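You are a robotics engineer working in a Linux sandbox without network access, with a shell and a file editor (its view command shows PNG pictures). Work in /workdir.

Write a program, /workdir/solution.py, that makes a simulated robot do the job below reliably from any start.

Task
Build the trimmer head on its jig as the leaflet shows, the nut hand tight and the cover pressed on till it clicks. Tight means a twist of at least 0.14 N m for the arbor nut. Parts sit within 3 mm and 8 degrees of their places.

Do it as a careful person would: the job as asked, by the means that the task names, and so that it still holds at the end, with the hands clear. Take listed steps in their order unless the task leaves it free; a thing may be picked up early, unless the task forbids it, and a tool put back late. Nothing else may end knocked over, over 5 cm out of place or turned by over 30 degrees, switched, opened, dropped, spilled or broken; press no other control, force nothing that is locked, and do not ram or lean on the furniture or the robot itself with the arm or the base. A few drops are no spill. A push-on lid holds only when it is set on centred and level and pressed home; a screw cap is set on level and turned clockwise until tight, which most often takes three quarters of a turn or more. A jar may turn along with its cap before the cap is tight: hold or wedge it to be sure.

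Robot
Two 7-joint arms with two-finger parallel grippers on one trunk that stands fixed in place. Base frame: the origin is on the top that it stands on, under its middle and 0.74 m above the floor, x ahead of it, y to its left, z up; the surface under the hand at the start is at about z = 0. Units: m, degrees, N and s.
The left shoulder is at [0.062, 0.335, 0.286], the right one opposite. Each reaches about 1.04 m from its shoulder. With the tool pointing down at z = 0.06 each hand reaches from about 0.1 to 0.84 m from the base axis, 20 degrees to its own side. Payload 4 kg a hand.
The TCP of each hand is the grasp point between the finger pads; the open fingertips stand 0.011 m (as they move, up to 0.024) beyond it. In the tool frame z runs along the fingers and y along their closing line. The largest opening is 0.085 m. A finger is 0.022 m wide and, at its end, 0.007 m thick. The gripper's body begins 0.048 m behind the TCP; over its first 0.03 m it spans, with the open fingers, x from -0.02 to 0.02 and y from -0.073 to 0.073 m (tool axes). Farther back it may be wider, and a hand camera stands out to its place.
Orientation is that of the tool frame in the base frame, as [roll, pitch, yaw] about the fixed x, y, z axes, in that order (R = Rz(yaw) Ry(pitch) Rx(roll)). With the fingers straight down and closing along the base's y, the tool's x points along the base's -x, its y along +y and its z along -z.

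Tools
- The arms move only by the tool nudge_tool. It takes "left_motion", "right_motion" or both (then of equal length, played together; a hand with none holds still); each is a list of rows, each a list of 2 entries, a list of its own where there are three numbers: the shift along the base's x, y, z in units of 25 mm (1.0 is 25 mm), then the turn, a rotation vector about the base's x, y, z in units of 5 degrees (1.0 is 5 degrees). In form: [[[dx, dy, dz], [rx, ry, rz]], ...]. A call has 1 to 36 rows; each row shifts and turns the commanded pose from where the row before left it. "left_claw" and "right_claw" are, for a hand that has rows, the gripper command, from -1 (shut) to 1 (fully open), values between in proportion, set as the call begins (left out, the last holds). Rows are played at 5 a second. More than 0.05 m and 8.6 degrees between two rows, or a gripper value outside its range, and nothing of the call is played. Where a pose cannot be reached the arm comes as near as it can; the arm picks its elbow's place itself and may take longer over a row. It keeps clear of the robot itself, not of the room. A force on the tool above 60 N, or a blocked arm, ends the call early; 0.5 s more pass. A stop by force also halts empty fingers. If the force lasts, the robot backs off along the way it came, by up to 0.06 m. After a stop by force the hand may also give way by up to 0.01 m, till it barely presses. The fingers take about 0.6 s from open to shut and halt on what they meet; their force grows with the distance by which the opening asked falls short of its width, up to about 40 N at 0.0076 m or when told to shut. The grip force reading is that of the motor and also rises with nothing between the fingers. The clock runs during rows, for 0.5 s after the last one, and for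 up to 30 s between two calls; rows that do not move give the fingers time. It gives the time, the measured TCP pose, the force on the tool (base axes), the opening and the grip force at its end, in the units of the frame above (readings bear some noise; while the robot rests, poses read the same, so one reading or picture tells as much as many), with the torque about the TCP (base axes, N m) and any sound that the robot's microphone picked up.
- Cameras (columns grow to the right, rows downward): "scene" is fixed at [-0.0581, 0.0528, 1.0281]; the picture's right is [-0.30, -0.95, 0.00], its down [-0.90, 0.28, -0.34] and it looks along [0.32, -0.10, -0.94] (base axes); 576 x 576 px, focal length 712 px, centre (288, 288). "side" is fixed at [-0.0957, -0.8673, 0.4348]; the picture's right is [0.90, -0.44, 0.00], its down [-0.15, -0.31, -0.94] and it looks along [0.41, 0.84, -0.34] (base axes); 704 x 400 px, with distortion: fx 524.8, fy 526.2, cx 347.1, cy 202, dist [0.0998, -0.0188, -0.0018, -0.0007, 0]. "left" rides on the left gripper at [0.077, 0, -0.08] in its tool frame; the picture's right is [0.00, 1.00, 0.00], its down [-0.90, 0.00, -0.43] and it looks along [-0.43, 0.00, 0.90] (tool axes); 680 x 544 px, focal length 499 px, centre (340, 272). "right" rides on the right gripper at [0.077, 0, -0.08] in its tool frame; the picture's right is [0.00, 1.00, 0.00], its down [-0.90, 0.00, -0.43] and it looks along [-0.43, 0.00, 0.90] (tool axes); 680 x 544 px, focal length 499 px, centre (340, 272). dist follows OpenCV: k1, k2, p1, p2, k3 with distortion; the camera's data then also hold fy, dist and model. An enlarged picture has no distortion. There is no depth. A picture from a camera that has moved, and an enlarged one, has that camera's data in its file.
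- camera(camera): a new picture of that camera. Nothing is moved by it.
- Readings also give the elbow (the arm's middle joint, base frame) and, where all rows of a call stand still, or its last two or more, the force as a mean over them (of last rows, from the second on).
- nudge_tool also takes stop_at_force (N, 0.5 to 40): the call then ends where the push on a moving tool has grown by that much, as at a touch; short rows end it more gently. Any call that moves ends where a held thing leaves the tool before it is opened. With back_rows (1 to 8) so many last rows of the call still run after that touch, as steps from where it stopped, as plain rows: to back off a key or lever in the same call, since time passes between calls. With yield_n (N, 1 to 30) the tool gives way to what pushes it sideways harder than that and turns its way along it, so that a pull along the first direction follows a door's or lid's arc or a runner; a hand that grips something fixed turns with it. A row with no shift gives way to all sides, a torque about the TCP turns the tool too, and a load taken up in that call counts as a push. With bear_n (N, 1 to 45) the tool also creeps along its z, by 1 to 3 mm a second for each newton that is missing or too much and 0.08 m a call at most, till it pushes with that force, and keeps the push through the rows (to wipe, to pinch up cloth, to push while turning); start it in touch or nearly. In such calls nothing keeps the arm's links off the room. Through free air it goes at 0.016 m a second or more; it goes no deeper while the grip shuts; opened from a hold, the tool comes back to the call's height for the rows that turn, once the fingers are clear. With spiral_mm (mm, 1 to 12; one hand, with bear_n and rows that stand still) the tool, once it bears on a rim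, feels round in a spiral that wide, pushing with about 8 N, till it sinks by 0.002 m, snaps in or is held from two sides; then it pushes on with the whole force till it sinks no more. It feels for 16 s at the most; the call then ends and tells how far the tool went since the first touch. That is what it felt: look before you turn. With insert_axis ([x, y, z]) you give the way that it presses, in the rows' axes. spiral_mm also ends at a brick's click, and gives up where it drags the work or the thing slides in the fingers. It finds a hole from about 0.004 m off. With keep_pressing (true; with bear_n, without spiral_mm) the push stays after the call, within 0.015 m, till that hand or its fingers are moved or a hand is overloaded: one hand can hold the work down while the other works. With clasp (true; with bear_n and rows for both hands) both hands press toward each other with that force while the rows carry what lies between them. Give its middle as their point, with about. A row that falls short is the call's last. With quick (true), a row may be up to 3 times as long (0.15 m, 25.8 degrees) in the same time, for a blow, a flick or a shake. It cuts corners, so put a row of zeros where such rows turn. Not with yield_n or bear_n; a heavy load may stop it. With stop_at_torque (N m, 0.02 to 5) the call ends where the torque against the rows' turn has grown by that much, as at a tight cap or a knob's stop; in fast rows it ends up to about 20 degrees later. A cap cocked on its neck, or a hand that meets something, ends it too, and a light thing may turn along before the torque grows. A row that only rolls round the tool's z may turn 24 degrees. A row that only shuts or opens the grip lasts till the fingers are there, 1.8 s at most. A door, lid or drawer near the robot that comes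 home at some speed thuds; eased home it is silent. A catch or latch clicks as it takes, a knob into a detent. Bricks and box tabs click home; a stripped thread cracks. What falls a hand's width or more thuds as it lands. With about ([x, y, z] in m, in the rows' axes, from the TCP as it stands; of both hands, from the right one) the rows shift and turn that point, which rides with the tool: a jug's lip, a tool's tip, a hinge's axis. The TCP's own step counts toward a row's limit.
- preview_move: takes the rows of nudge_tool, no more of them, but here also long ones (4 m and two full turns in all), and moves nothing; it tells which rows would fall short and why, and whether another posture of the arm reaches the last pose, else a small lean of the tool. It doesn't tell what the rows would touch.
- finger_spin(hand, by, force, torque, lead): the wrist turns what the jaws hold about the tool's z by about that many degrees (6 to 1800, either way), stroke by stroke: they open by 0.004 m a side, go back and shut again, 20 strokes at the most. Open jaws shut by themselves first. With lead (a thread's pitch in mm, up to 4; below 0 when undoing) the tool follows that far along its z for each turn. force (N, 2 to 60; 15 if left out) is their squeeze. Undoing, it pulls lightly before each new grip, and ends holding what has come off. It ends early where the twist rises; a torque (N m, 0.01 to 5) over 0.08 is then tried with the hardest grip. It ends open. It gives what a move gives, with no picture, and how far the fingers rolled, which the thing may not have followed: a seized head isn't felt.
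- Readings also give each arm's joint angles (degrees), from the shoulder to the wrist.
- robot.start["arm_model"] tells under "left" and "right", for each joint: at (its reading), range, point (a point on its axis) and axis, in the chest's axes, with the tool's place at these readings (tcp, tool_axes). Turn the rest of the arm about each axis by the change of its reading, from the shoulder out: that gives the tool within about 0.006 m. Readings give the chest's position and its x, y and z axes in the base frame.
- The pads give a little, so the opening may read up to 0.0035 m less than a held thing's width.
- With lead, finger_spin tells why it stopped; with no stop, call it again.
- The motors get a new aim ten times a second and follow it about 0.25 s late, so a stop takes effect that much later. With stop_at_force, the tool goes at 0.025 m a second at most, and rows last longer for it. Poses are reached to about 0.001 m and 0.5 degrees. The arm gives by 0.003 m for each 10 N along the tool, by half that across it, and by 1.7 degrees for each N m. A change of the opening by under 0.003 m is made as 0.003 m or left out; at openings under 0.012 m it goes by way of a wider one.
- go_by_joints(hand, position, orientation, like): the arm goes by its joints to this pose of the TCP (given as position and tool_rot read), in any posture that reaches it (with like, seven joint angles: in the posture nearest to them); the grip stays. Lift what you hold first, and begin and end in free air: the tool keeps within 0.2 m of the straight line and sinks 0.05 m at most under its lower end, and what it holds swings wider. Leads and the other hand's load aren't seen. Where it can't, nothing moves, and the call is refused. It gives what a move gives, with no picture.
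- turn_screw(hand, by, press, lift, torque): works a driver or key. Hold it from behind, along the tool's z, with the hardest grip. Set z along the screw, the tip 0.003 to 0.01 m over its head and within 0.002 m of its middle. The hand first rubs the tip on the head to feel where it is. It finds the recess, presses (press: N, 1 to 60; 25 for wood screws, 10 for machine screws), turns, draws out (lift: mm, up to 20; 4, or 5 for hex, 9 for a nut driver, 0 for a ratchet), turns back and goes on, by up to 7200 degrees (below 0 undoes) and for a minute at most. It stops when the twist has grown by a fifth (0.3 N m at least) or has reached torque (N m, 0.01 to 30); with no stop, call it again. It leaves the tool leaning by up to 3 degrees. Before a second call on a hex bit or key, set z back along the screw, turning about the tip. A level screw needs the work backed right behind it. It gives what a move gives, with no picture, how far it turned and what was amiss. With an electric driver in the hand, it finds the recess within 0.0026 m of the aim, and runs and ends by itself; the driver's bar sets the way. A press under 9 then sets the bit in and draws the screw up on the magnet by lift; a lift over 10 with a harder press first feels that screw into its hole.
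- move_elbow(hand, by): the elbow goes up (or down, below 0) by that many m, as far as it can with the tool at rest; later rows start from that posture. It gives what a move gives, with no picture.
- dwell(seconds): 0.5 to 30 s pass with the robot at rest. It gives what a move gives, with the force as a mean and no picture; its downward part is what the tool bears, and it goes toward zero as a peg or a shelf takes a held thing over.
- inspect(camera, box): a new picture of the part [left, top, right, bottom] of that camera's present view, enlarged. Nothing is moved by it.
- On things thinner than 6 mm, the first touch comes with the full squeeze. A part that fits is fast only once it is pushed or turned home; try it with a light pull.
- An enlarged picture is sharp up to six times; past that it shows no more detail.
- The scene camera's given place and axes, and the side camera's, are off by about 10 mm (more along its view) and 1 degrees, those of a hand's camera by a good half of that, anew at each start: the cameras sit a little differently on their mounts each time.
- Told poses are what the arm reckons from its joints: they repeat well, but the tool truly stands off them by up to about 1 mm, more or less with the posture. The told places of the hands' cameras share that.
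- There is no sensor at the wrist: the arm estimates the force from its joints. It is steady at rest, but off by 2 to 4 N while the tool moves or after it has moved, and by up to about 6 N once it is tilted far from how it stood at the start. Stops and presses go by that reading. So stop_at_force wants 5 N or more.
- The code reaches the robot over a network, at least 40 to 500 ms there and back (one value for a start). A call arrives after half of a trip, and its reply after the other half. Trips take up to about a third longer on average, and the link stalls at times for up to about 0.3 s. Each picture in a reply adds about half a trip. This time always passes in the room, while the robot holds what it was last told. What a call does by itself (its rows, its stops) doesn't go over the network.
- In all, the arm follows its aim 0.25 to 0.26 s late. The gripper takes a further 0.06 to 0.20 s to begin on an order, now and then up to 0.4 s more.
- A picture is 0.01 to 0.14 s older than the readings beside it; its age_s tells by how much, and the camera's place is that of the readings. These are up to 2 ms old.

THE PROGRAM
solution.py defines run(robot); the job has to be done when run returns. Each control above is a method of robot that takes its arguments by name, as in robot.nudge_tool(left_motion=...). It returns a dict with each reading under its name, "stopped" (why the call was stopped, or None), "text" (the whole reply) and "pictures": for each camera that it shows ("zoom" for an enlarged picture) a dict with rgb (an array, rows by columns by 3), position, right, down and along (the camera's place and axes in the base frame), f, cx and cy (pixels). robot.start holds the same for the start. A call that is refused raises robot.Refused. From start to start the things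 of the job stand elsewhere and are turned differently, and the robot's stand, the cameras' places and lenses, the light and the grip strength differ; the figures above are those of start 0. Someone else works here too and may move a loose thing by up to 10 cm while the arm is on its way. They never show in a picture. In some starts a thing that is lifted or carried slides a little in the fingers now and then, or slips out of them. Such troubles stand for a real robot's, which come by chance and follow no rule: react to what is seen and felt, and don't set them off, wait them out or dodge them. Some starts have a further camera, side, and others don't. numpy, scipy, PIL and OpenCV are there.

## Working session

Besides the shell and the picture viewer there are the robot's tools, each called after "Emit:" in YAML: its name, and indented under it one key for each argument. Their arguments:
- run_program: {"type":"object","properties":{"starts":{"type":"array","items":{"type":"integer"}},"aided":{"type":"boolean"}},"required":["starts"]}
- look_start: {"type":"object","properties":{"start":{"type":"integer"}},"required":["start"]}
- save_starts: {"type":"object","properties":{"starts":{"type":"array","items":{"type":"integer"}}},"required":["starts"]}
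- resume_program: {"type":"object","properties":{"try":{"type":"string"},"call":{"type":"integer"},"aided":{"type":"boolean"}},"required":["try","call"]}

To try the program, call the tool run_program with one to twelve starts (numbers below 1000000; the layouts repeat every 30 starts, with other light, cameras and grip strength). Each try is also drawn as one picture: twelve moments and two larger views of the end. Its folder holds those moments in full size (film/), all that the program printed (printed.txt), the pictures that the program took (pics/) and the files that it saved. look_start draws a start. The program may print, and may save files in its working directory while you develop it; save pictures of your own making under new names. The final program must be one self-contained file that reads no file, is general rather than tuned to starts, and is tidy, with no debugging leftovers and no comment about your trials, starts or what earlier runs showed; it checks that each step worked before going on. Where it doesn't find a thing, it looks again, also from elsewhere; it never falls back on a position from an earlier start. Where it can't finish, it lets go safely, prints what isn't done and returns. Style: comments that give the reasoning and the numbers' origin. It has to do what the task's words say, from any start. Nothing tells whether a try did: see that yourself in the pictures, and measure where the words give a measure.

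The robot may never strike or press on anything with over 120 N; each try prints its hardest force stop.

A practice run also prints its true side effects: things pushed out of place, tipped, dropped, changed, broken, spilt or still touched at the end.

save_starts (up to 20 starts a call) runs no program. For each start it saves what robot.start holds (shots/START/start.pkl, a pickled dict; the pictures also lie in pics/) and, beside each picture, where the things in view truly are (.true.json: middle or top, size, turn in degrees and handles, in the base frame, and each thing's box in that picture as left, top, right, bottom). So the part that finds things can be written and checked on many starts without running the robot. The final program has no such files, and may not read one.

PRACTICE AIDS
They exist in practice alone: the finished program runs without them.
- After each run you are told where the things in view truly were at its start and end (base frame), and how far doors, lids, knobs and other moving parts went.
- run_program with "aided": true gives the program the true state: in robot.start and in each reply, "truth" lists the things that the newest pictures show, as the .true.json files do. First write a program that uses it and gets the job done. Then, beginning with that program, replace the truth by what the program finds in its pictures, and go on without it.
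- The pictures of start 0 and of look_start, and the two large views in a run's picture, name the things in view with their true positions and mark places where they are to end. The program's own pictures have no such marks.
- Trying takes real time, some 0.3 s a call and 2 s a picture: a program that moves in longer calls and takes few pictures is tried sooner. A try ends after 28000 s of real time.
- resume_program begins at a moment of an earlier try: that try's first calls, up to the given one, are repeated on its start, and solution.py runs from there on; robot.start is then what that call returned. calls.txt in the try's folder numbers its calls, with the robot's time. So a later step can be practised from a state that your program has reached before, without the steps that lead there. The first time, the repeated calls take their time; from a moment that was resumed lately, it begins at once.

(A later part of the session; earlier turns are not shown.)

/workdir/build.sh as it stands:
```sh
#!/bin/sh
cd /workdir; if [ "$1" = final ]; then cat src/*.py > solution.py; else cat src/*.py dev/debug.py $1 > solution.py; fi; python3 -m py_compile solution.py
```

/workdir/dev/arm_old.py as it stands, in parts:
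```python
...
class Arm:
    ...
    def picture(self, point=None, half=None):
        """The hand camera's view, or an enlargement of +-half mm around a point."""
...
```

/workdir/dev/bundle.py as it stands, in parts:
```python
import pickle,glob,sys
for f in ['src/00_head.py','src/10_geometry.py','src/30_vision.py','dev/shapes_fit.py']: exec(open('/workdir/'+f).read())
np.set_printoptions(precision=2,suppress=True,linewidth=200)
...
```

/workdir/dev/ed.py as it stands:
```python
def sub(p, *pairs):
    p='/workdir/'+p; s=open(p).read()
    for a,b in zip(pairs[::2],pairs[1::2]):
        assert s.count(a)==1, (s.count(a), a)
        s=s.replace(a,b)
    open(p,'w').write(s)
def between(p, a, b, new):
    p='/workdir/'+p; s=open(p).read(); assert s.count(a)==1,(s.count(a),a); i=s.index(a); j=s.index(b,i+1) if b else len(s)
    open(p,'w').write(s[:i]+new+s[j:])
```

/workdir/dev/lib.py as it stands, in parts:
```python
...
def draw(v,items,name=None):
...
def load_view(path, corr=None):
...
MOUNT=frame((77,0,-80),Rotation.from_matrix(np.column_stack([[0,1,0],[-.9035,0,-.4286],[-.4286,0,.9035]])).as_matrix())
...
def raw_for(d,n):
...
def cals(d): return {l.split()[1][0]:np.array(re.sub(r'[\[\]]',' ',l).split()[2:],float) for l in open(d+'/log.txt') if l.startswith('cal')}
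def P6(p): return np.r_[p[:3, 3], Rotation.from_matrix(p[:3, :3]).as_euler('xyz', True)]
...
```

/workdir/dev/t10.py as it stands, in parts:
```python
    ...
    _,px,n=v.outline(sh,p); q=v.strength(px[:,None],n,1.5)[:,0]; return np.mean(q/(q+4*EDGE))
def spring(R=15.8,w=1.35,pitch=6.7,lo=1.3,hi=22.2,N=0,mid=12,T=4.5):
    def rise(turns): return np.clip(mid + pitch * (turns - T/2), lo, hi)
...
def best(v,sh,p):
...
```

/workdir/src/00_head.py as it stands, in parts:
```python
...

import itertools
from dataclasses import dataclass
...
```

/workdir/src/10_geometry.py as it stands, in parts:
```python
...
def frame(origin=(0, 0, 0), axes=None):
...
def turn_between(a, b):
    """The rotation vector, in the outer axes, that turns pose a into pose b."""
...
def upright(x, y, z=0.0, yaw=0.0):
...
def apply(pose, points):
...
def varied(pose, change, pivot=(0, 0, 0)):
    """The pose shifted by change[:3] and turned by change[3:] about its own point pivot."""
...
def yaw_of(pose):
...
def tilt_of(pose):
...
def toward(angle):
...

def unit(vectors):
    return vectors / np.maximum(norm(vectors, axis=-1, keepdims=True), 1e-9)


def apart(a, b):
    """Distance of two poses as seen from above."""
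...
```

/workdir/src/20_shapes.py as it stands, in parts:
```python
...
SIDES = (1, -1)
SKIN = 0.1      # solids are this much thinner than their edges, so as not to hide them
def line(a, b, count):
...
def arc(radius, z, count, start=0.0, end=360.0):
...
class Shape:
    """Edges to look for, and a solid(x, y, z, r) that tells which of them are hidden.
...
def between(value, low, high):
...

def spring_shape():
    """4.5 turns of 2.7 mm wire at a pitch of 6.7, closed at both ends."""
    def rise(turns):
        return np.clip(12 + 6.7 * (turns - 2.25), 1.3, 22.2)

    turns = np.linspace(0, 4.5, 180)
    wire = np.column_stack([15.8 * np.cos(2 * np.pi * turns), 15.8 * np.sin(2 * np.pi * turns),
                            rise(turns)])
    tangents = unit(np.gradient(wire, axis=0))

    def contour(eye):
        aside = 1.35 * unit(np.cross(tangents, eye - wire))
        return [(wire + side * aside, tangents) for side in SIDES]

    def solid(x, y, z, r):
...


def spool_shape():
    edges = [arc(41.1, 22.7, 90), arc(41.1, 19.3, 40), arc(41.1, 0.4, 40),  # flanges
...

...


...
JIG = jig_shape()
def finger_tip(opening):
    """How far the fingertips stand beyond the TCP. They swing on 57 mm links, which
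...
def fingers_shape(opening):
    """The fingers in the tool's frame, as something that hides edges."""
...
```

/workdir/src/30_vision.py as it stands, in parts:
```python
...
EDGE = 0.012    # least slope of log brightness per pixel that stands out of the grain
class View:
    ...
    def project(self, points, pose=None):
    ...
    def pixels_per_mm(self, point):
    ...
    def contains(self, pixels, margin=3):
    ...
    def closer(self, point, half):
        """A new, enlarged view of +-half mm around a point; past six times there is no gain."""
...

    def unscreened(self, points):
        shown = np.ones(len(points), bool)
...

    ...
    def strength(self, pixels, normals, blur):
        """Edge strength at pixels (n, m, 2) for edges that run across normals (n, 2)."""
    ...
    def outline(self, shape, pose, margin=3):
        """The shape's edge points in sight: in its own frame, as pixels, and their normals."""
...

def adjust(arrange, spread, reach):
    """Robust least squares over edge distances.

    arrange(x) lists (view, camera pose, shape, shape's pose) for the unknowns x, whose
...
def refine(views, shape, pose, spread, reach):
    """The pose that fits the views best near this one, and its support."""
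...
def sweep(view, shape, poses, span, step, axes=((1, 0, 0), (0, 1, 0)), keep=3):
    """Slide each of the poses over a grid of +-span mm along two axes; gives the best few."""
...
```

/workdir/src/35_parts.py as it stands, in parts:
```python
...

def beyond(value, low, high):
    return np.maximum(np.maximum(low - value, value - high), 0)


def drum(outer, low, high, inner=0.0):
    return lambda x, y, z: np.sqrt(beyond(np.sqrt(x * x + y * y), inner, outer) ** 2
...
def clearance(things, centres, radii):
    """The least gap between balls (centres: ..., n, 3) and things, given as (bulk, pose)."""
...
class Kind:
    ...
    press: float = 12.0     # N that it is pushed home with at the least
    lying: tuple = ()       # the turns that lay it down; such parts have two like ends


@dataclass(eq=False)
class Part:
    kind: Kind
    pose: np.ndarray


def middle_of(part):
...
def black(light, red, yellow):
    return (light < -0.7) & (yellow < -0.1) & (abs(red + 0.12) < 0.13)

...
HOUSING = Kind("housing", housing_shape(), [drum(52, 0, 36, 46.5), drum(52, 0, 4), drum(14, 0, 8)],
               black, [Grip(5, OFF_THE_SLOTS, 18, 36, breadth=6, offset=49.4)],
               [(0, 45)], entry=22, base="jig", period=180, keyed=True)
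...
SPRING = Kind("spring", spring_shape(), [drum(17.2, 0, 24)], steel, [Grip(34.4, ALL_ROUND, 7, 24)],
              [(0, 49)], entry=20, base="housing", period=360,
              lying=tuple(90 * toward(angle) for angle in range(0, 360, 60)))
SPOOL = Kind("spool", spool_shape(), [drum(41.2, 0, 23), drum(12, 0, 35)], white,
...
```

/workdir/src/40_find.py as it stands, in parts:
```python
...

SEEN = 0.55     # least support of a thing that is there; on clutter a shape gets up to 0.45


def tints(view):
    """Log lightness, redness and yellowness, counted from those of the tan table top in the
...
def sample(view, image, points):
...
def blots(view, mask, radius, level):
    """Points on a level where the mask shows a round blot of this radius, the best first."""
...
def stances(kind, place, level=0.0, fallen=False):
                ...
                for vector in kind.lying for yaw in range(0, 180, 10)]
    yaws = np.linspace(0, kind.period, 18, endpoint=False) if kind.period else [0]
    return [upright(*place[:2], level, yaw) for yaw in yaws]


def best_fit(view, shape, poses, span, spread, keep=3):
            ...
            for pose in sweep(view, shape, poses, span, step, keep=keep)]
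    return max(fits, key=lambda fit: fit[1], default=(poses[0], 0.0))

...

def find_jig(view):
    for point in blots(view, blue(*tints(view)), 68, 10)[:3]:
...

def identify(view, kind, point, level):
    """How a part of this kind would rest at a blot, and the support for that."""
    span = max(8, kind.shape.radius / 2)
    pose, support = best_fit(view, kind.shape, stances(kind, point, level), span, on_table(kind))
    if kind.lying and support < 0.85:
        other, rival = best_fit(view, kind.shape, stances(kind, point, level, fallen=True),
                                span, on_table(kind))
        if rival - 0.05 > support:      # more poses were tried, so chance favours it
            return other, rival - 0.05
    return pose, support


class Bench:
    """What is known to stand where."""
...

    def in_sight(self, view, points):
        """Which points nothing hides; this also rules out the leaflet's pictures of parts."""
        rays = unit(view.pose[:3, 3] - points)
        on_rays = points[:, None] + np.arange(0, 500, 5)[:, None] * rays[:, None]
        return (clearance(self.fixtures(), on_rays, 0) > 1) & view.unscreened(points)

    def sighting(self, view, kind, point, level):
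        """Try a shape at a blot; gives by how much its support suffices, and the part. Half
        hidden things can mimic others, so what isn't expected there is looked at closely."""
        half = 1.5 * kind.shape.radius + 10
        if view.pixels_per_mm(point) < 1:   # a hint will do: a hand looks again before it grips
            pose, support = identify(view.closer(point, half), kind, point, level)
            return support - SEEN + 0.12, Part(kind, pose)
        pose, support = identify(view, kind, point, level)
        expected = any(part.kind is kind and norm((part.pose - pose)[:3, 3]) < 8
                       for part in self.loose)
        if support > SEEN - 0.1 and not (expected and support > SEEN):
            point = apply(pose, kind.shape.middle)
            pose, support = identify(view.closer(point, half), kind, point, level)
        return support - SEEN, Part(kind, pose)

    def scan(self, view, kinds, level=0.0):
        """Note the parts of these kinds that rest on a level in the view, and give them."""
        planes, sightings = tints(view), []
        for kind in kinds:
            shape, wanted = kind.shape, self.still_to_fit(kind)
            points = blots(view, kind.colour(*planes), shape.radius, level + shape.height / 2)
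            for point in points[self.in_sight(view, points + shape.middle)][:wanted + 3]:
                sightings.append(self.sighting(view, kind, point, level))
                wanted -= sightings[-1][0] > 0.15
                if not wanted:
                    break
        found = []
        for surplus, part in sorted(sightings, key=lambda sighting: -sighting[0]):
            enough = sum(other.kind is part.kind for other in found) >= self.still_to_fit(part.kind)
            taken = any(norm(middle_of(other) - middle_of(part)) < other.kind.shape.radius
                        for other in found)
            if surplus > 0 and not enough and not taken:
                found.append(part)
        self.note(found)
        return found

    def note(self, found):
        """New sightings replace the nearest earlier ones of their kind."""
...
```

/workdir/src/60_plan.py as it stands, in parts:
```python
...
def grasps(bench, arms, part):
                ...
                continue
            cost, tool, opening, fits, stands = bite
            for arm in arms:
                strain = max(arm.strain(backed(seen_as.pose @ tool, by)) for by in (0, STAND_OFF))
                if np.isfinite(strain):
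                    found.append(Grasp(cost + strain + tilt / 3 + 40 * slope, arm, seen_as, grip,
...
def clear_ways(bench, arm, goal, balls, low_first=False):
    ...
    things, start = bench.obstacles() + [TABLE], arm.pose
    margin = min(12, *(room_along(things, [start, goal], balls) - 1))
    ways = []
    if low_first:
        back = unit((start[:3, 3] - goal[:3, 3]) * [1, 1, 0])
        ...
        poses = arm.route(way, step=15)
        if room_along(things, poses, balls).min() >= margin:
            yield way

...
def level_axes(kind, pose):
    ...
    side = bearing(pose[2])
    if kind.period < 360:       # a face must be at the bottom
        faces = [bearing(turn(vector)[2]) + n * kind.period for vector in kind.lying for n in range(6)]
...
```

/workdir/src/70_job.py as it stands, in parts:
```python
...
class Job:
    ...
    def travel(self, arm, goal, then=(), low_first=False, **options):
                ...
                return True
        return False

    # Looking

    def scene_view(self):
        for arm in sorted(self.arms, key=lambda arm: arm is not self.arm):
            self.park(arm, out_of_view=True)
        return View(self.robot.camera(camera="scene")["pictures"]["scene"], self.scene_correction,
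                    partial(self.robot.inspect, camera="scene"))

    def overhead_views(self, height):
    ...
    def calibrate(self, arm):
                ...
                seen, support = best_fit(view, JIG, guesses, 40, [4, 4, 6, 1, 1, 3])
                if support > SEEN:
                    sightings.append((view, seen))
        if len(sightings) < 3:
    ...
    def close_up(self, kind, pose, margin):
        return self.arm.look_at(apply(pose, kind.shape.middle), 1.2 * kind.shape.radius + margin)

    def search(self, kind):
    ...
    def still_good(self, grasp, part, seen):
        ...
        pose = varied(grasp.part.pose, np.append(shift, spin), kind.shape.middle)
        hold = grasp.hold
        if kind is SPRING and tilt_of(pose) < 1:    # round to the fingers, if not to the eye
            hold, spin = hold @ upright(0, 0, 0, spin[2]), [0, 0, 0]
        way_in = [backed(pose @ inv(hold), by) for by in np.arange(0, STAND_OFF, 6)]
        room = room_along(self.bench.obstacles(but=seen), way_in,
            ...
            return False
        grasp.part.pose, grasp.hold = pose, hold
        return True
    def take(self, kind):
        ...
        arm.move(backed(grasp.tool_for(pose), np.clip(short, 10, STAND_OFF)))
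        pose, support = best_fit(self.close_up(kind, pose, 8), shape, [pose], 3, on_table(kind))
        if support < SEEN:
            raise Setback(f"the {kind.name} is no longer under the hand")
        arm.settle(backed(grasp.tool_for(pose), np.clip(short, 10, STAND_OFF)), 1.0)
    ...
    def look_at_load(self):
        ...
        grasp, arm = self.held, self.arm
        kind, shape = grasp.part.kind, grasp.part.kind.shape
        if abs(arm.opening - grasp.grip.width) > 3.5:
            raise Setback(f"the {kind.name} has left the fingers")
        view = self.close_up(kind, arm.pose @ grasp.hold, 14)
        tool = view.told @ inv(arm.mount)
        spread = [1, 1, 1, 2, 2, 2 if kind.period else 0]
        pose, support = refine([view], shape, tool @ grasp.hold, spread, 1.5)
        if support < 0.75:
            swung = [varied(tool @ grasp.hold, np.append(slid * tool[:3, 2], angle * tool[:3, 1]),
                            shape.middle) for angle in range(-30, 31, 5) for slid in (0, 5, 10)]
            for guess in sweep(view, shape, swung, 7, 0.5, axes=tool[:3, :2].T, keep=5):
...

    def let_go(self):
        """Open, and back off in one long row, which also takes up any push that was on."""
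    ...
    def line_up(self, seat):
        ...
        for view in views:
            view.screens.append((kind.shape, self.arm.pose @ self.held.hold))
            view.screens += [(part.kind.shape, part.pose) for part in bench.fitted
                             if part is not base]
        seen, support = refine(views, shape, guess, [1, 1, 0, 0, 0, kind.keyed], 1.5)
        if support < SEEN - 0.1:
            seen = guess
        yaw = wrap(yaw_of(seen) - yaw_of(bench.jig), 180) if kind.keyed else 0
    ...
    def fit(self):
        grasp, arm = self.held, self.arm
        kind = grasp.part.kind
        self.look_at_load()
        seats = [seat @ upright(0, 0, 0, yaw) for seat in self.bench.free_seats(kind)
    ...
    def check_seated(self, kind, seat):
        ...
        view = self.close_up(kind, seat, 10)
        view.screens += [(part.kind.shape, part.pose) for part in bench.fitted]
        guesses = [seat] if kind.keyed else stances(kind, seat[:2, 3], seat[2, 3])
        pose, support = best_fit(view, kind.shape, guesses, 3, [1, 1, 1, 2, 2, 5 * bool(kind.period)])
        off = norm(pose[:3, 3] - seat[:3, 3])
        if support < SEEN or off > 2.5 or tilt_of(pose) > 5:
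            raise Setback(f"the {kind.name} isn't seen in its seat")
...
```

View /workdir/pics/a.png

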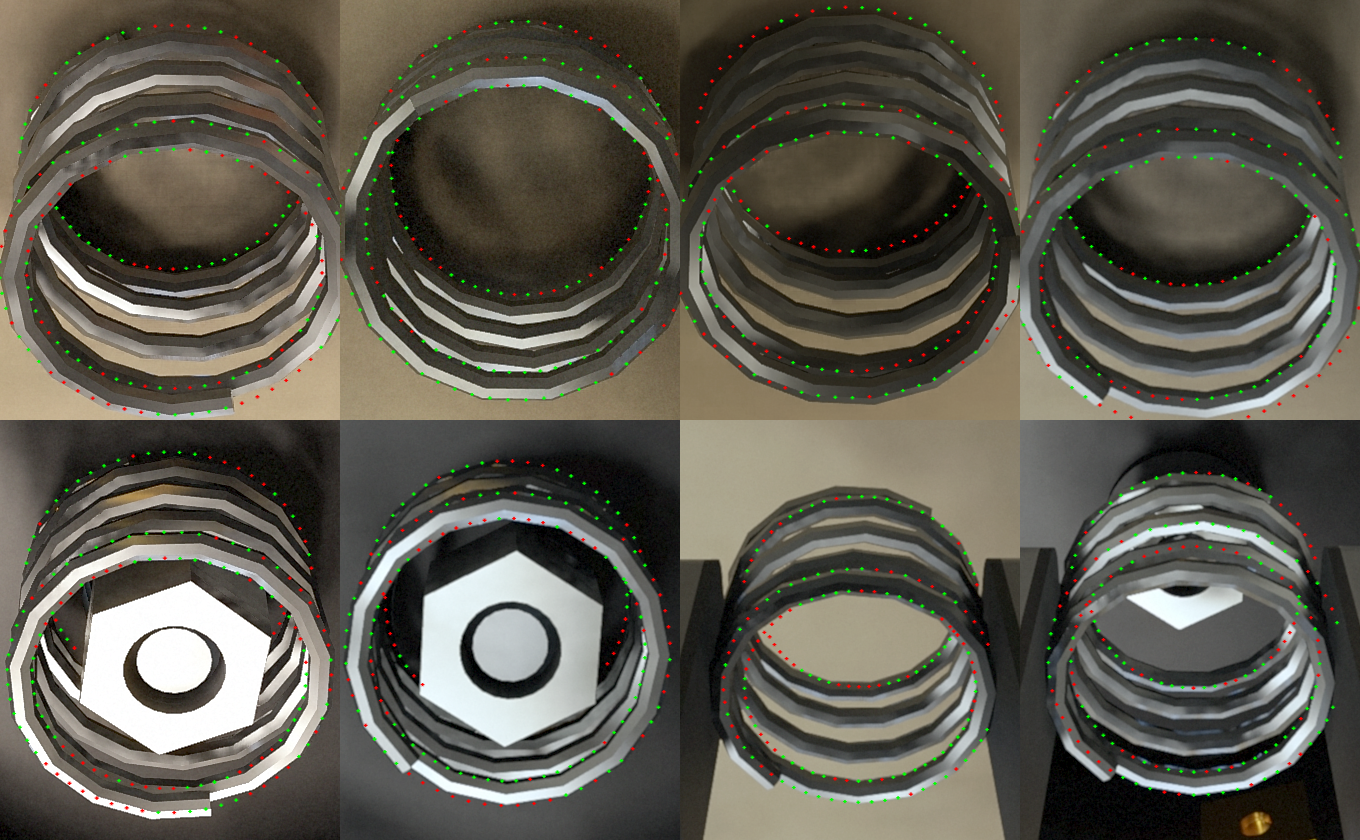

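```bash
cd /workdir && sed -i 's/def spring(R=15.8,w=1.35,pitch=6.7,lo=1.3,hi=22.2,N=0,mid=12,T=4.5):/def spring(R=15.8,w=1.25,e=1,h=2.6,lo=1.3,N=0,T=4.5):/; s/    def rise(turns): return np.clip.*/    def rise(turns): return np.interp(turns,[0,e,T-e,T],[lo,lo+h,24-lo-h,24-lo])/' dev/t10.py && cat > dev/t12.py <<'E'
__name__='x'; exec(open('/workdir/dev/t10.py').read())
for kw in eval(sys.argv[1]):
    sh=spring(**kw); r=[best(v,sh,p) for v,p,f in V]; print(kw,'%.3f'%np.mean([x[1] for x in r]),np.array([x[1] for x in r]),[round(yaw_of(q)) for q,_ in r])
E
python3 dev/t12.py "[dict(e=e,h=h) for e,h in ((1,2.6),(.75,1.9),(.5,1.3),(1,3.5),(.75,1.2),(.5,.5),(1,4.7))]+[dict(e=.75,h=1.9,N=n,R=15.9) for n in (12,14,16,18)]"
```

```text
{'e': 1, 'h': 2.6} 0.631 [0.59 0.69 0.57 0.62 0.71 0.62 0.71 0.54 0.66 0.6  0.65] [90, -144, -108, -119, -114, -36, 0, 90, 30, -42, -42]
{'e': 0.75, 'h': 1.9} 0.610 [0.56 0.68 0.55 0.6  0.71 0.58 0.69 0.5  0.64 0.54 0.65] [78, -144, -90, -84, -90, -30, -48, 84, -24, 6, -60]
{'e': 0.5, 'h': 1.3} 0.584 [0.52 0.67 0.51 0.57 0.67 0.55 0.66 0.49 0.62 0.53 0.64] [54, 84, -66, -108, -114, -66, 174, 102, 48, 120, -60]
{'e': 1, 'h': 3.5} 0.599 [0.54 0.66 0.53 0.6  0.7  0.57 0.67 0.49 0.63 0.54 0.66] [-6, -144, -144, -84, -66, -30, -36, 60, 90, -12, -66]
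{'e': 0.75, 'h': 1.2} 0.642 [0.62 0.69 0.58 0.64 0.71 0.64 0.7  0.56 0.65 0.61 0.66] [66, 84, -132, -126, -162, -54, -48, 66, -24, -66, -66]
{'e': 0.5, 'h': 0.5} 0.608 [0.58 0.66 0.54 0.61 0.68 0.59 0.68 0.5  0.63 0.56 0.65] [108, 132, -138, -126, -90, -54, -48, 84, -72, -24, -54]
{'e': 1, 'h': 4.7} 0.594 [0.54 0.67 0.51 0.58 0.7  0.56 0.68 0.48 0.62 0.55 0.65] [30, 30, 114, 108, 126, -138, -36, -54, 72, 132, -18]
{'e': 0.75, 'h': 1.9, 'N': 12, 'R': 15.9} 0.591 [0.55 0.66 0.5  0.59 0.66 0.57 0.65 0.48 0.65 0.56 0.65] [-166, 150, 150, -150, -110, -108, -2, 49, 67, -90, -62]
{'e': 0.75, 'h': 1.9, 'N': 14, 'R': 15.9} 0.600 [0.55 0.66 0.51 0.6  0.69 0.58 0.65 0.49 0.65 0.56 0.66] [59, 180, 151, -156, -96, -85, 22, 97, 66, -91, -65]
{'e': 0.75, 'h': 1.9, 'N': 16, 'R': 15.9} 0.606 [0.57 0.67 0.53 0.59 0.7  0.58 0.67 0.49 0.66 0.57 0.66] [101, -156, -120, -126, -67, -101, -54, 89, 67, -84, -55]
{'e': 0.75, 'h': 1.9, 'N': 18, 'R': 15.9} 0.606 [0.57 0.67 0.53 0.59 0.69 0.58 0.67 0.5  0.65 0.56 0.66] [96, -162, -120, -108, -72, -102, 48, 90, 42, -54, -43]
```

```bash
cd /workdir && python3 dev/t12.py "[dict(e=e,h=h,lo=lo) for e,h,lo in ((1,1.9,1.3),(1,1.3,1.3),(.9,1.6,1.3),(.8,1.2,1.3),(.75,.7,1.3),(1,2.6,.8),(.75,1.9,.6))]+[dict(e=1,h=1.9,N=n,R=15.9) for n in (14,16)]" | cut -c1-110; cat > dev/t9.py <<'E'
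__name__='x'; exec(open('/workdir/dev/t10.py').read())
import matplotlib
E
ls runs/023_start1/d*load* | head -20 | tr '\n' ' '; grep -n 'grasp spring' runs/023_start1/log.txt
```

```text
{'e': 1, 'h': 1.9, 'lo': 1.3} 0.635 [0.62 0.68 0.57 0.63 0.72 0.63 0.69 0.54 0.63 0.61 0.65] [83, 126, -90, -1
{'e': 1, 'h': 1.3, 'lo': 1.3} 0.616 [0.58 0.68 0.57 0.61 0.69 0.59 0.67 0.52 0.62 0.59 0.64] [126, 144, -120, 
{'e': 0.9, 'h': 1.6, 'lo': 1.3} 0.644 [0.63 0.69 0.58 0.65 0.73 0.64 0.7  0.55 0.64 0.62 0.66] [96, 102, -108,
{'e': 0.8, 'h': 1.2, 'lo': 1.3} 0.647 [0.63 0.69 0.58 0.66 0.72 0.65 0.7  0.56 0.63 0.62 0.66] [96, 84, -132, 
{'e': 0.75, 'h': 0.7, 'lo': 1.3} 0.645 [0.64 0.69 0.59 0.66 0.71 0.66 0.69 0.56 0.64 0.62 0.65] [96, 84, -132,
{'e': 1, 'h': 2.6, 'lo': 0.8} 0.638 [0.63 0.69 0.57 0.65 0.72 0.63 0.7  0.54 0.64 0.61 0.65] [84, 102, -102, -
{'e': 0.75, 'h': 1.9, 'lo': 0.6} 0.631 [0.61 0.67 0.58 0.64 0.7  0.63 0.7  0.53 0.62 0.6  0.65] [48, -60, -132
{'e': 1, 'h': 1.9, 'N': 14, 'R': 15.9} 0.614 [0.61 0.68 0.55 0.59 0.67 0.59 0.66 0.52 0.62 0.59 0.66] [77, 101
{'e': 1, 'h': 1.9, 'N': 16, 'R': 15.9} 0.625 [0.61 0.67 0.55 0.62 0.71 0.61 0.68 0.53 0.63 0.6  0.66] [84, 133
runs/023_start1/d004_load.jpg runs/023_start1/d005_load.jpg runs/023_start1/d009_load.jpg runs/023_start1/d010_load.jpg runs/023_start1/d014_load.jpg runs/023_start1/d015_load.jpg runs/023_start1/d019_load.jpg runs/023_start1/d020_load.jpg runs/023_start1/d023_load.jpg runs/023_start1/d024_load.jpg runs/023_start1/d031_load.jpg runs/023_start1/d032_load.jpg runs/023_start1/d035_load.jpg runs/023_start1/d036_load.jpg runs/023_start1/d040_load.jpg runs/023_start1/d041_load.jpg runs/023_start1/d045_load.jpg runs/023_start1/d046_load.jpg runs/023_start1/d050_load.jpg runs/023_start1/d051_load.jpg 129:grasp spring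 left cost 1 open 50 fits stands [-0. 0. 30.1]
137:grasp spring left cost 2 open 50 fits stands [ 0. -0. 30.1]
140:grasp spring left cost 105 open 50 stands [-4. -0. 29.6]
160:grasp spring left cost 0 open 50 fits stands [-0. 0. 30.1]
```

```bash
cd /workdir && python3 - <<'E'
exec(open('dev/ed.py').read())
between('src/20_shapes.py','def spring_shape','def spool_shape','''def spring_shape():
    """The two closed end turns of the 2.6 mm wire; the turns between are a maze of glints."""
    wire, tangents = (np.vstack(column) for column in zip(arc(15.7, 2, 60), arc(15.7, 22, 60)))

    def contour(eye):
        aside = 1.3 * unit(np.cross(tangents, eye - wire))
        return [(wire + side * aside, tangents) for side in SIDES]

    def solid(x, y, z, r):
        return np.hypot(r - 15.7, beyond(z, 2, 22)) < 1.3 - SKIN
    return Shape(17, 24, [], solid, contour, slack=0.4)


''')
between('src/35_parts.py','def beyond(','def drum(','')
sub('src/10_geometry.py','def unit(vectors):','''def beyond(value, low, high):
    return np.maximum(np.maximum(low - value, value - high), 0)


def unit(vectors):''')
sub('src/35_parts.py','''entry=20, base="housing", period=360,
              lying=tuple(90 * toward(angle) for angle in range(0, 360, 60)))''','''entry=20, base="housing", lying=((90, 0, 0),))''',
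'(light < -0.7) & (yellow < -0.1)','(light < -0.35) & (yellow < -0.12)',
'''    lying: tuple = ()       # the turns that lay it down; such parts have two like ends
''','''    lying: tuple = ()       # the turns that lay it down; such parts have two like ends

    @property
    def proof(self):
        """The support that shows it is there: clutter bears out half of a small shape's
        edges by chance, but only a third of a large one's."""
        return 0.55 if self.shape.radius < 20 else 0.42
''')
sub('src/30_vision.py','''

def adjust(''','''
    def merit(self, shape, pose):
        """How strong the edges right under the outline are; it ranks fits to one picture."""
        _, pixels, normals = self.outline(shape, pose)
        power = self.strength(pixels[:, None], normals, 1.5) if len(pixels) else np.zeros(1)
        return np.mean(power / (power + 4 * EDGE))


def adjust(''')
between('src/40_find.py','SEEN = 0.55','def tints','')
between('src/40_find.py','    return max(fits, key=lambda fit: fit[1], default','def find_jig','''    return max(fits, key=lambda fit: view.merit(shape, fit[0]), default=(poses[0], 0.0))


def at_rest(view, kind, point):
    """How far a part at rest may be from a guess. It can only slide and turn, but a camera's
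    height over it is off by about a hundredth of their distance."""
    return [3, 3, norm(view.pose[:3, 3] - point) / 100, 0, 0, 10 if kind.period else 0]


''')
between('src/40_find.py','def identify(','class Bench','''def identify(view, kind, point, level):
    """How a part of this kind would rest near a point, and the support for that."""
    span, spread = max(10, kind.shape.radius / 2), at_rest(view, kind, point)
    pose, support = best_fit(view, kind.shape, stances(kind, point, level), span, spread)
    if kind.lying and support < 0.8:
        other, rival = best_fit(view, kind.shape, stances(kind, point, level, fallen=True),
                                span, spread)
        if rival - 0.08 > support:      # more poses were tried, so chance favours it
            pose, support = other, rival - 0.08
    return resting(kind.shape, pose[:3, :3], apply(pose, kind.shape.middle), level), support


''')
between('src/40_find.py','    def in_sight(self','    def note(self','''    def in_sight(self, view, points):
        """Which points nothing hides; this also rules out the leaflet's pictures of parts."""
        return (self.unhidden(view.pose[:3, 3], points) & view.unscreened(points)
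                & view.contains(view.project(points)))

    def unhidden(self, eye, points):
        on_rays = points[:, None] + np.linspace(0, 1, 150)[:, None] * (eye - points)[:, None]
        return clearance(self.fixtures(), on_rays, 0) > 1

    def screens(self, but=None):
        things = [(part.kind.shape, part.pose) for part in self.fitted if part is not but]
        return things if but is JIG else things + [(JIG, self.jig)]

    def sighting(self, view, kind, point, level, expected):
        """Try a shape at a point; gives by how much its support suffices, and the part. Half
        hidden things can mimic others, so what isn't expected there is looked at closely."""
        half = 1.5 * kind.shape.radius + 10
        if view.pixels_per_mm(point) < 1:   # a hint will do: a hand looks again before it grips
            pose, support = identify(view.closer(point, half), kind, point, level)
            return support - kind.proof + 0.08, Part(kind, pose)
        pose, support = identify(view, kind, point, level)
        if kind.proof - 0.12 < support < (kind.proof if expected else np.inf):
            point = apply(pose, kind.shape.middle)
            pose, support = identify(view.closer(point, half), kind, point, level)
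        return support - kind.proof, Part(kind, pose)

    def scan(self, view, kinds, level=0.0):
        """Note the parts of these kinds that rest on a level in the view, and give them. Each is
        sought where it was last seen, then wherever its colour shows."""
        view.screens += self.screens()
        found = []

        def missing(kind):
            return self.still_to_fit(kind) - sum(part.kind is kind for part in found)

        def vacant(point):
            return all(norm(middle_of(part) - point) > part.kind.shape.radius + 3 for part in found)

        def accept(sightings):
            for surplus, part in sorted(sightings, key=lambda sighting: -sighting[0]):
                if surplus > 0 and missing(part.kind) and vacant(middle_of(part)):
                    found.append(part)

        accept([self.sighting(view, part.kind, middle_of(part), level, expected=True)
                for part in self.loose if self.in_sight(view, middle_of(part)[None])])
        planes, sightings = tints(view), []
        for kind in filter(missing, kinds):
            shape, wanted = kind.shape, missing(kind)
            points = blots(view, kind.colour(*planes), shape.radius, level + shape.height / 2)
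            points = filter(vacant, points[self.in_sight(view, points + shape.middle)])
            for point in itertools.islice(points, wanted + 3):
                sightings.append(self.sighting(view, kind, point, level, expected=False))
                wanted -= sightings[-1][0] > 0.2
                if not wanted:
                    break
        accept(sightings)
        self.note(found)
        return found

''')
sub('src/60_plan.py','''            cost, tool, opening, fits, stands = bite
''','''            cost, tool, opening, fits, stands = bite
            eye = (seen_as.pose @ tool @ arms[0].mount)[:3, 3]
            cost += 0 if bench.unhidden(eye, middle_of(part)[None]) else 15
''','''    margin = min(12, *(room_along(things, [start, goal], balls) - 1))
    ways = []
''','''    rooms, ways = room_along(things, [start, goal], balls), []
    if rooms[1] < 3:
        return
''','''        if room_along(things, poses, balls).min() >= margin:
''','''        # Near the ends there is only as much room as the ends have.
        margins = [min(12, *(room - 1 + norm((pose - end)[:3, 3]) / 10
                             for room, end in zip(rooms, (start, goal)))) for pose in poses]
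        if np.all(room_along(things, poses, balls) >= margins):
''','''    if kind.period < 360:       # a face''','''    if kind.period:     # a face''')
sub('src/70_job.py','if support > SEEN:\n                    sightings','if support > 0.55:\n                    sightings',
'''        return self.arm.look_at(apply(pose, kind.shape.middle), 1.2 * kind.shape.radius + margin)
''','''        view = self.arm.look_at(apply(pose, kind.shape.middle), 1.2 * kind.shape.radius + margin)
        view.screens += self.bench.screens()
        return view
''','''        hold = grasp.hold
        if kind is SPRING and tilt_of(pose) < 1:    # round to the fingers, if not to the eye
            hold, spin = hold @ upright(0, 0, 0, spin[2]), [0, 0, 0]
        way_in = [backed(pose @ inv(hold), by)''','''        way_in = [backed(grasp.tool_for(pose), by)''','grasp.part.pose, grasp.hold = pose, hold','grasp.part.pose = pose',
'''        pose, support = best_fit(self.close_up(kind, pose, 8), shape, [pose], 3, on_table(kind))
        if support < SEEN:
''','''        view = self.close_up(kind, pose, 10)
        pose, support = best_fit(view, shape, [pose], 5, at_rest(view, kind, pose[:3, 3]))
        if support < kind.proof or apart(pose, grasp.part.pose) > 3.5:
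''','''            view.screens.append((kind.shape, self.arm.pose @ self.held.hold))
            view.screens += [(part.kind.shape, part.pose) for part in bench.fitted
                             if part is not base]
        seen, support = refine(views, shape, guess, [1, 1, 0, 0, 0, kind.keyed], 1.5)
        if support < SEEN - 0.1:
''','''            view.screens = [view.screens[0], (kind.shape, self.arm.pose @ self.held.hold),
                            *bench.screens(but=base or JIG)]
        seen, support = refine(views, shape, guess, [1, 1, 1, 0, 0, kind.keyed], 1.5)
        if support < 0.4:
''','''        view.screens += [(part.kind.shape, part.pose) for part in bench.fitted]
''','','support < SEEN or off','support < kind.proof or off')
between('src/70_job.py','''        view = self.close_up(kind, arm.pose @ grasp.hold, 14)''','    def let_go','''        view = self.close_up(kind, arm.pose @ grasp.hold, 14)
        grasp.hold, support = find_hold(view.within(view.told @ inv(arm.mount)), kind, grasp.hold)
        if support < kind.proof - 0.1:
            raise Setback(f"the {kind.name} can't be made out between the fingers")
        return view

''')
sub('src/70_job.py','''        kind, shape = grasp.part.kind, grasp.part.kind.shape
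        if abs(arm''','''        kind = grasp.part.kind
        if abs(arm''')
sub('src/40_find.py','class Bench:','''def find_hold(view, kind, hold):
    """The pose of a held part in a view within the tool's frame, and its support. Between the
    pads it can slide and swing about their closing line. One view hardly shows a move along the
    line of sight, so of fits that are about as good, the least changed one counts."""
    shape, swing = kind.shape, 0 if kind is SPRING else 1   # its turns fit at any tilt
    spread = [0.7, 0.7, 1, swing, 3 * swing, 2 if kind.period else 0]
    swung = [varied(hold, np.array([0, 0, slid, 0, angle, 0]), shape.middle)
             for angle in range(-28 * swing, 28 * swing + 1, 4) for slid in range(0, 13, 2)]
    fits = [refine([view], shape, guess, spread, 1.2)
            for guess in [hold, *sweep(view, shape, swung, 4, 0.5, keep=6)]]

    def merit(fit):
        shift = np.abs(apply(fit[0], shape.middle) - apply(hold, shape.middle))
        return (view.merit(shape, fit[0]) - shift @ [0.015, 0.015, 0.005]
                - 0.003 * norm(turn_between(hold, fit[0])))
    return max(fits, key=merit)


class Bench:''')
sub('src/30_vision.py','''    def unscreened(self''','''    def within(self, pose):
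        """The same view, with all poses counted from another frame."""
        view = copy.copy(self)
        view.pose = inv(pose) @ self.pose
        view.screens = [(shape, inv(pose) @ place) for shape, place in self.screens]
        return view

    def unscreened(self''')
sub('src/00_head.py','import itertools','import copy\nimport itertools')
E
grep -n SEEN src/*.py; ./build.sh
cat > dev/t13.py <<'E'
exec(open('/workdir/dev/lib.py').read())
for d,ns in (('runs/023_start4',(2,13)),):
  for n in ns:
    v=load_view(raw_for(d,n),cals(d)['r'][:6]); T=tints(v)
    P=np.array([[[175+r*np.cos(a),109+r*np.sin(a),18] for a in np.linspace(0,6.2,30)] for r in range(5,45,4)])
    print([np.percentile(sample(v,t,P),[10,50,90]) for t in T], sample(v,black(*T),P).mean(), blots(v,black(*T),52,18)[:3], identify(v,HOUSING,np.array([173,113,18]),0)[1])
E
python3 dev/t13.py
```

```text
[array([-1.89, -0.63, -0.45]), array([-0.14, -0.11, -0.06]), array([-0.26, -0.23, -0.17])] 0.907998 [[170. 108.  18.]
 [ 66.   2.  18.]
 [206. -84.  18.]] 0.34441087613293053
[array([-1.57, -0.73, -0.48]), array([-0.14, -0.11, -0.04]), array([-0.26, -0.23, -0.09])] 0.8117578 [[174. 106.  18.]
 [230.   0.  18.]
 [ 62.  44.  18.]] 0.3716012084592145
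```

```bash
cd /workdir && cat > dev/t13.py <<'E'
exec(open('/workdir/dev/lib.py').read())
ims=[]
for d,ns in (('runs/023_start4',(2,13)),):
  for n in ns:
    v=load_view(raw_for(d,n),cals(d)['r'][:6]); k=HOUSING; pt=np.array([173,113,18]); v.screens=[(fingers_shape(21),v.told@inv(MOUNT))]
    p,s=identify(v,k,pt,0); print(P6(p),s)
    q,s=best_fit(v,k.shape,[upright(*p[:2,3],0,y) for y in range(0,180,5)],4,at_rest(v,k,pt)); print(P6(q),s)
    ims.append(draw(v,[(k.shape,q)]))
cv2.imwrite('pics/a.png',np.hstack(ims)[80:480])
E
python3 dev/t13.py
```

```text
[174.32 109.26   0.     0.     0.   162.5 ] 0.625
[174.33 109.27  -1.19   0.     0.   105.49] 0.8942307692307693
[175.98 112.56   0.     0.     0.    76.  ] 0.43577981651376146
[174.57 108.92  -1.64   0.     0.   105.24] 0.7797356828193832
```

View /workdir/pics/a.png

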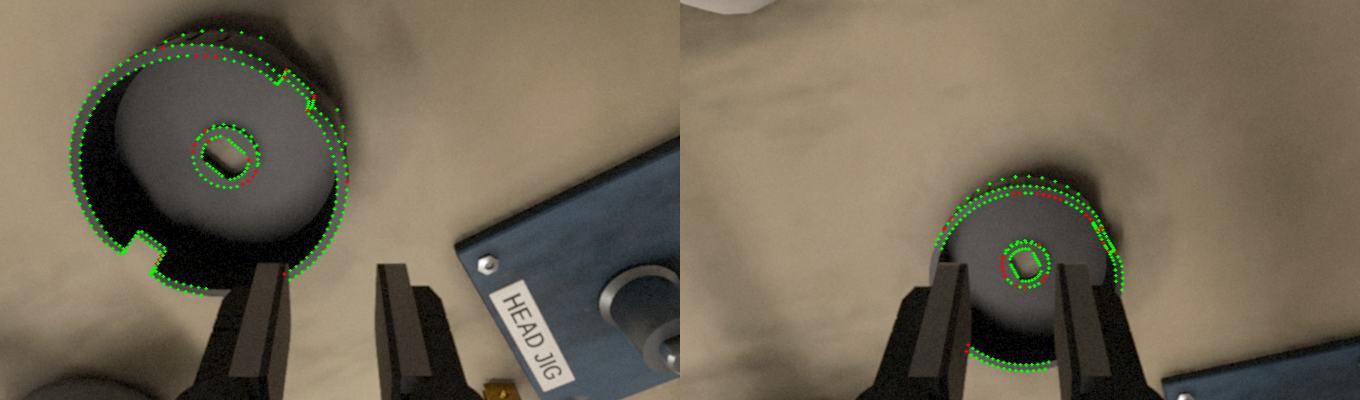

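```bash
cd /workdir && python3 - <<'E'
exec(open('dev/ed.py').read())
sub('src/40_find.py','''    if kind.lying and support < 0.8:
''','''    if span > 15 and kind.period:       # so coarse a sweep finds the place but not the turn
        pose, support = best_fit(view, kind.shape, stances(kind, pose[:2, 3], pose[2, 3]), 5, spread)
    if kind.lying and support < 0.8:
''','''    yaws = np.linspace(0, kind.period, 18, endpoint=False) if kind.period else [0]
    return [upright(*place[:2], level, yaw) for yaw in yaws]
''','''    return [upright(*place[:2], level, yaw) for yaw in np.arange(0, kind.period or 1, 6)]
''')
sub('src/70_job.py','''            return False
        for _ in range(3):
            arm.take(''','''            return False
        # The wrist spins about the tool's axis, so that has to be the stud's.
        centred = tool_pose(seat[:3, 3] + [0, 0, THREAD + 5 + finger_tip(self.held.grip.width)],
                            swing_and_heading(arm.pose)[1])
        if apart(arm.pose, centred) > 1.5 or norm(turn_between(arm.pose, centred)) > 2 or (
                arm.pose[2, 3] > centred[2, 3] + 2):
            arm.set_jaws(self.held.grip.width + 8)
            arm.settle(centred, 0.7)
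        for _ in range(4):
            arm.take(''')
E
./build.sh
```

```text
(no output)
```

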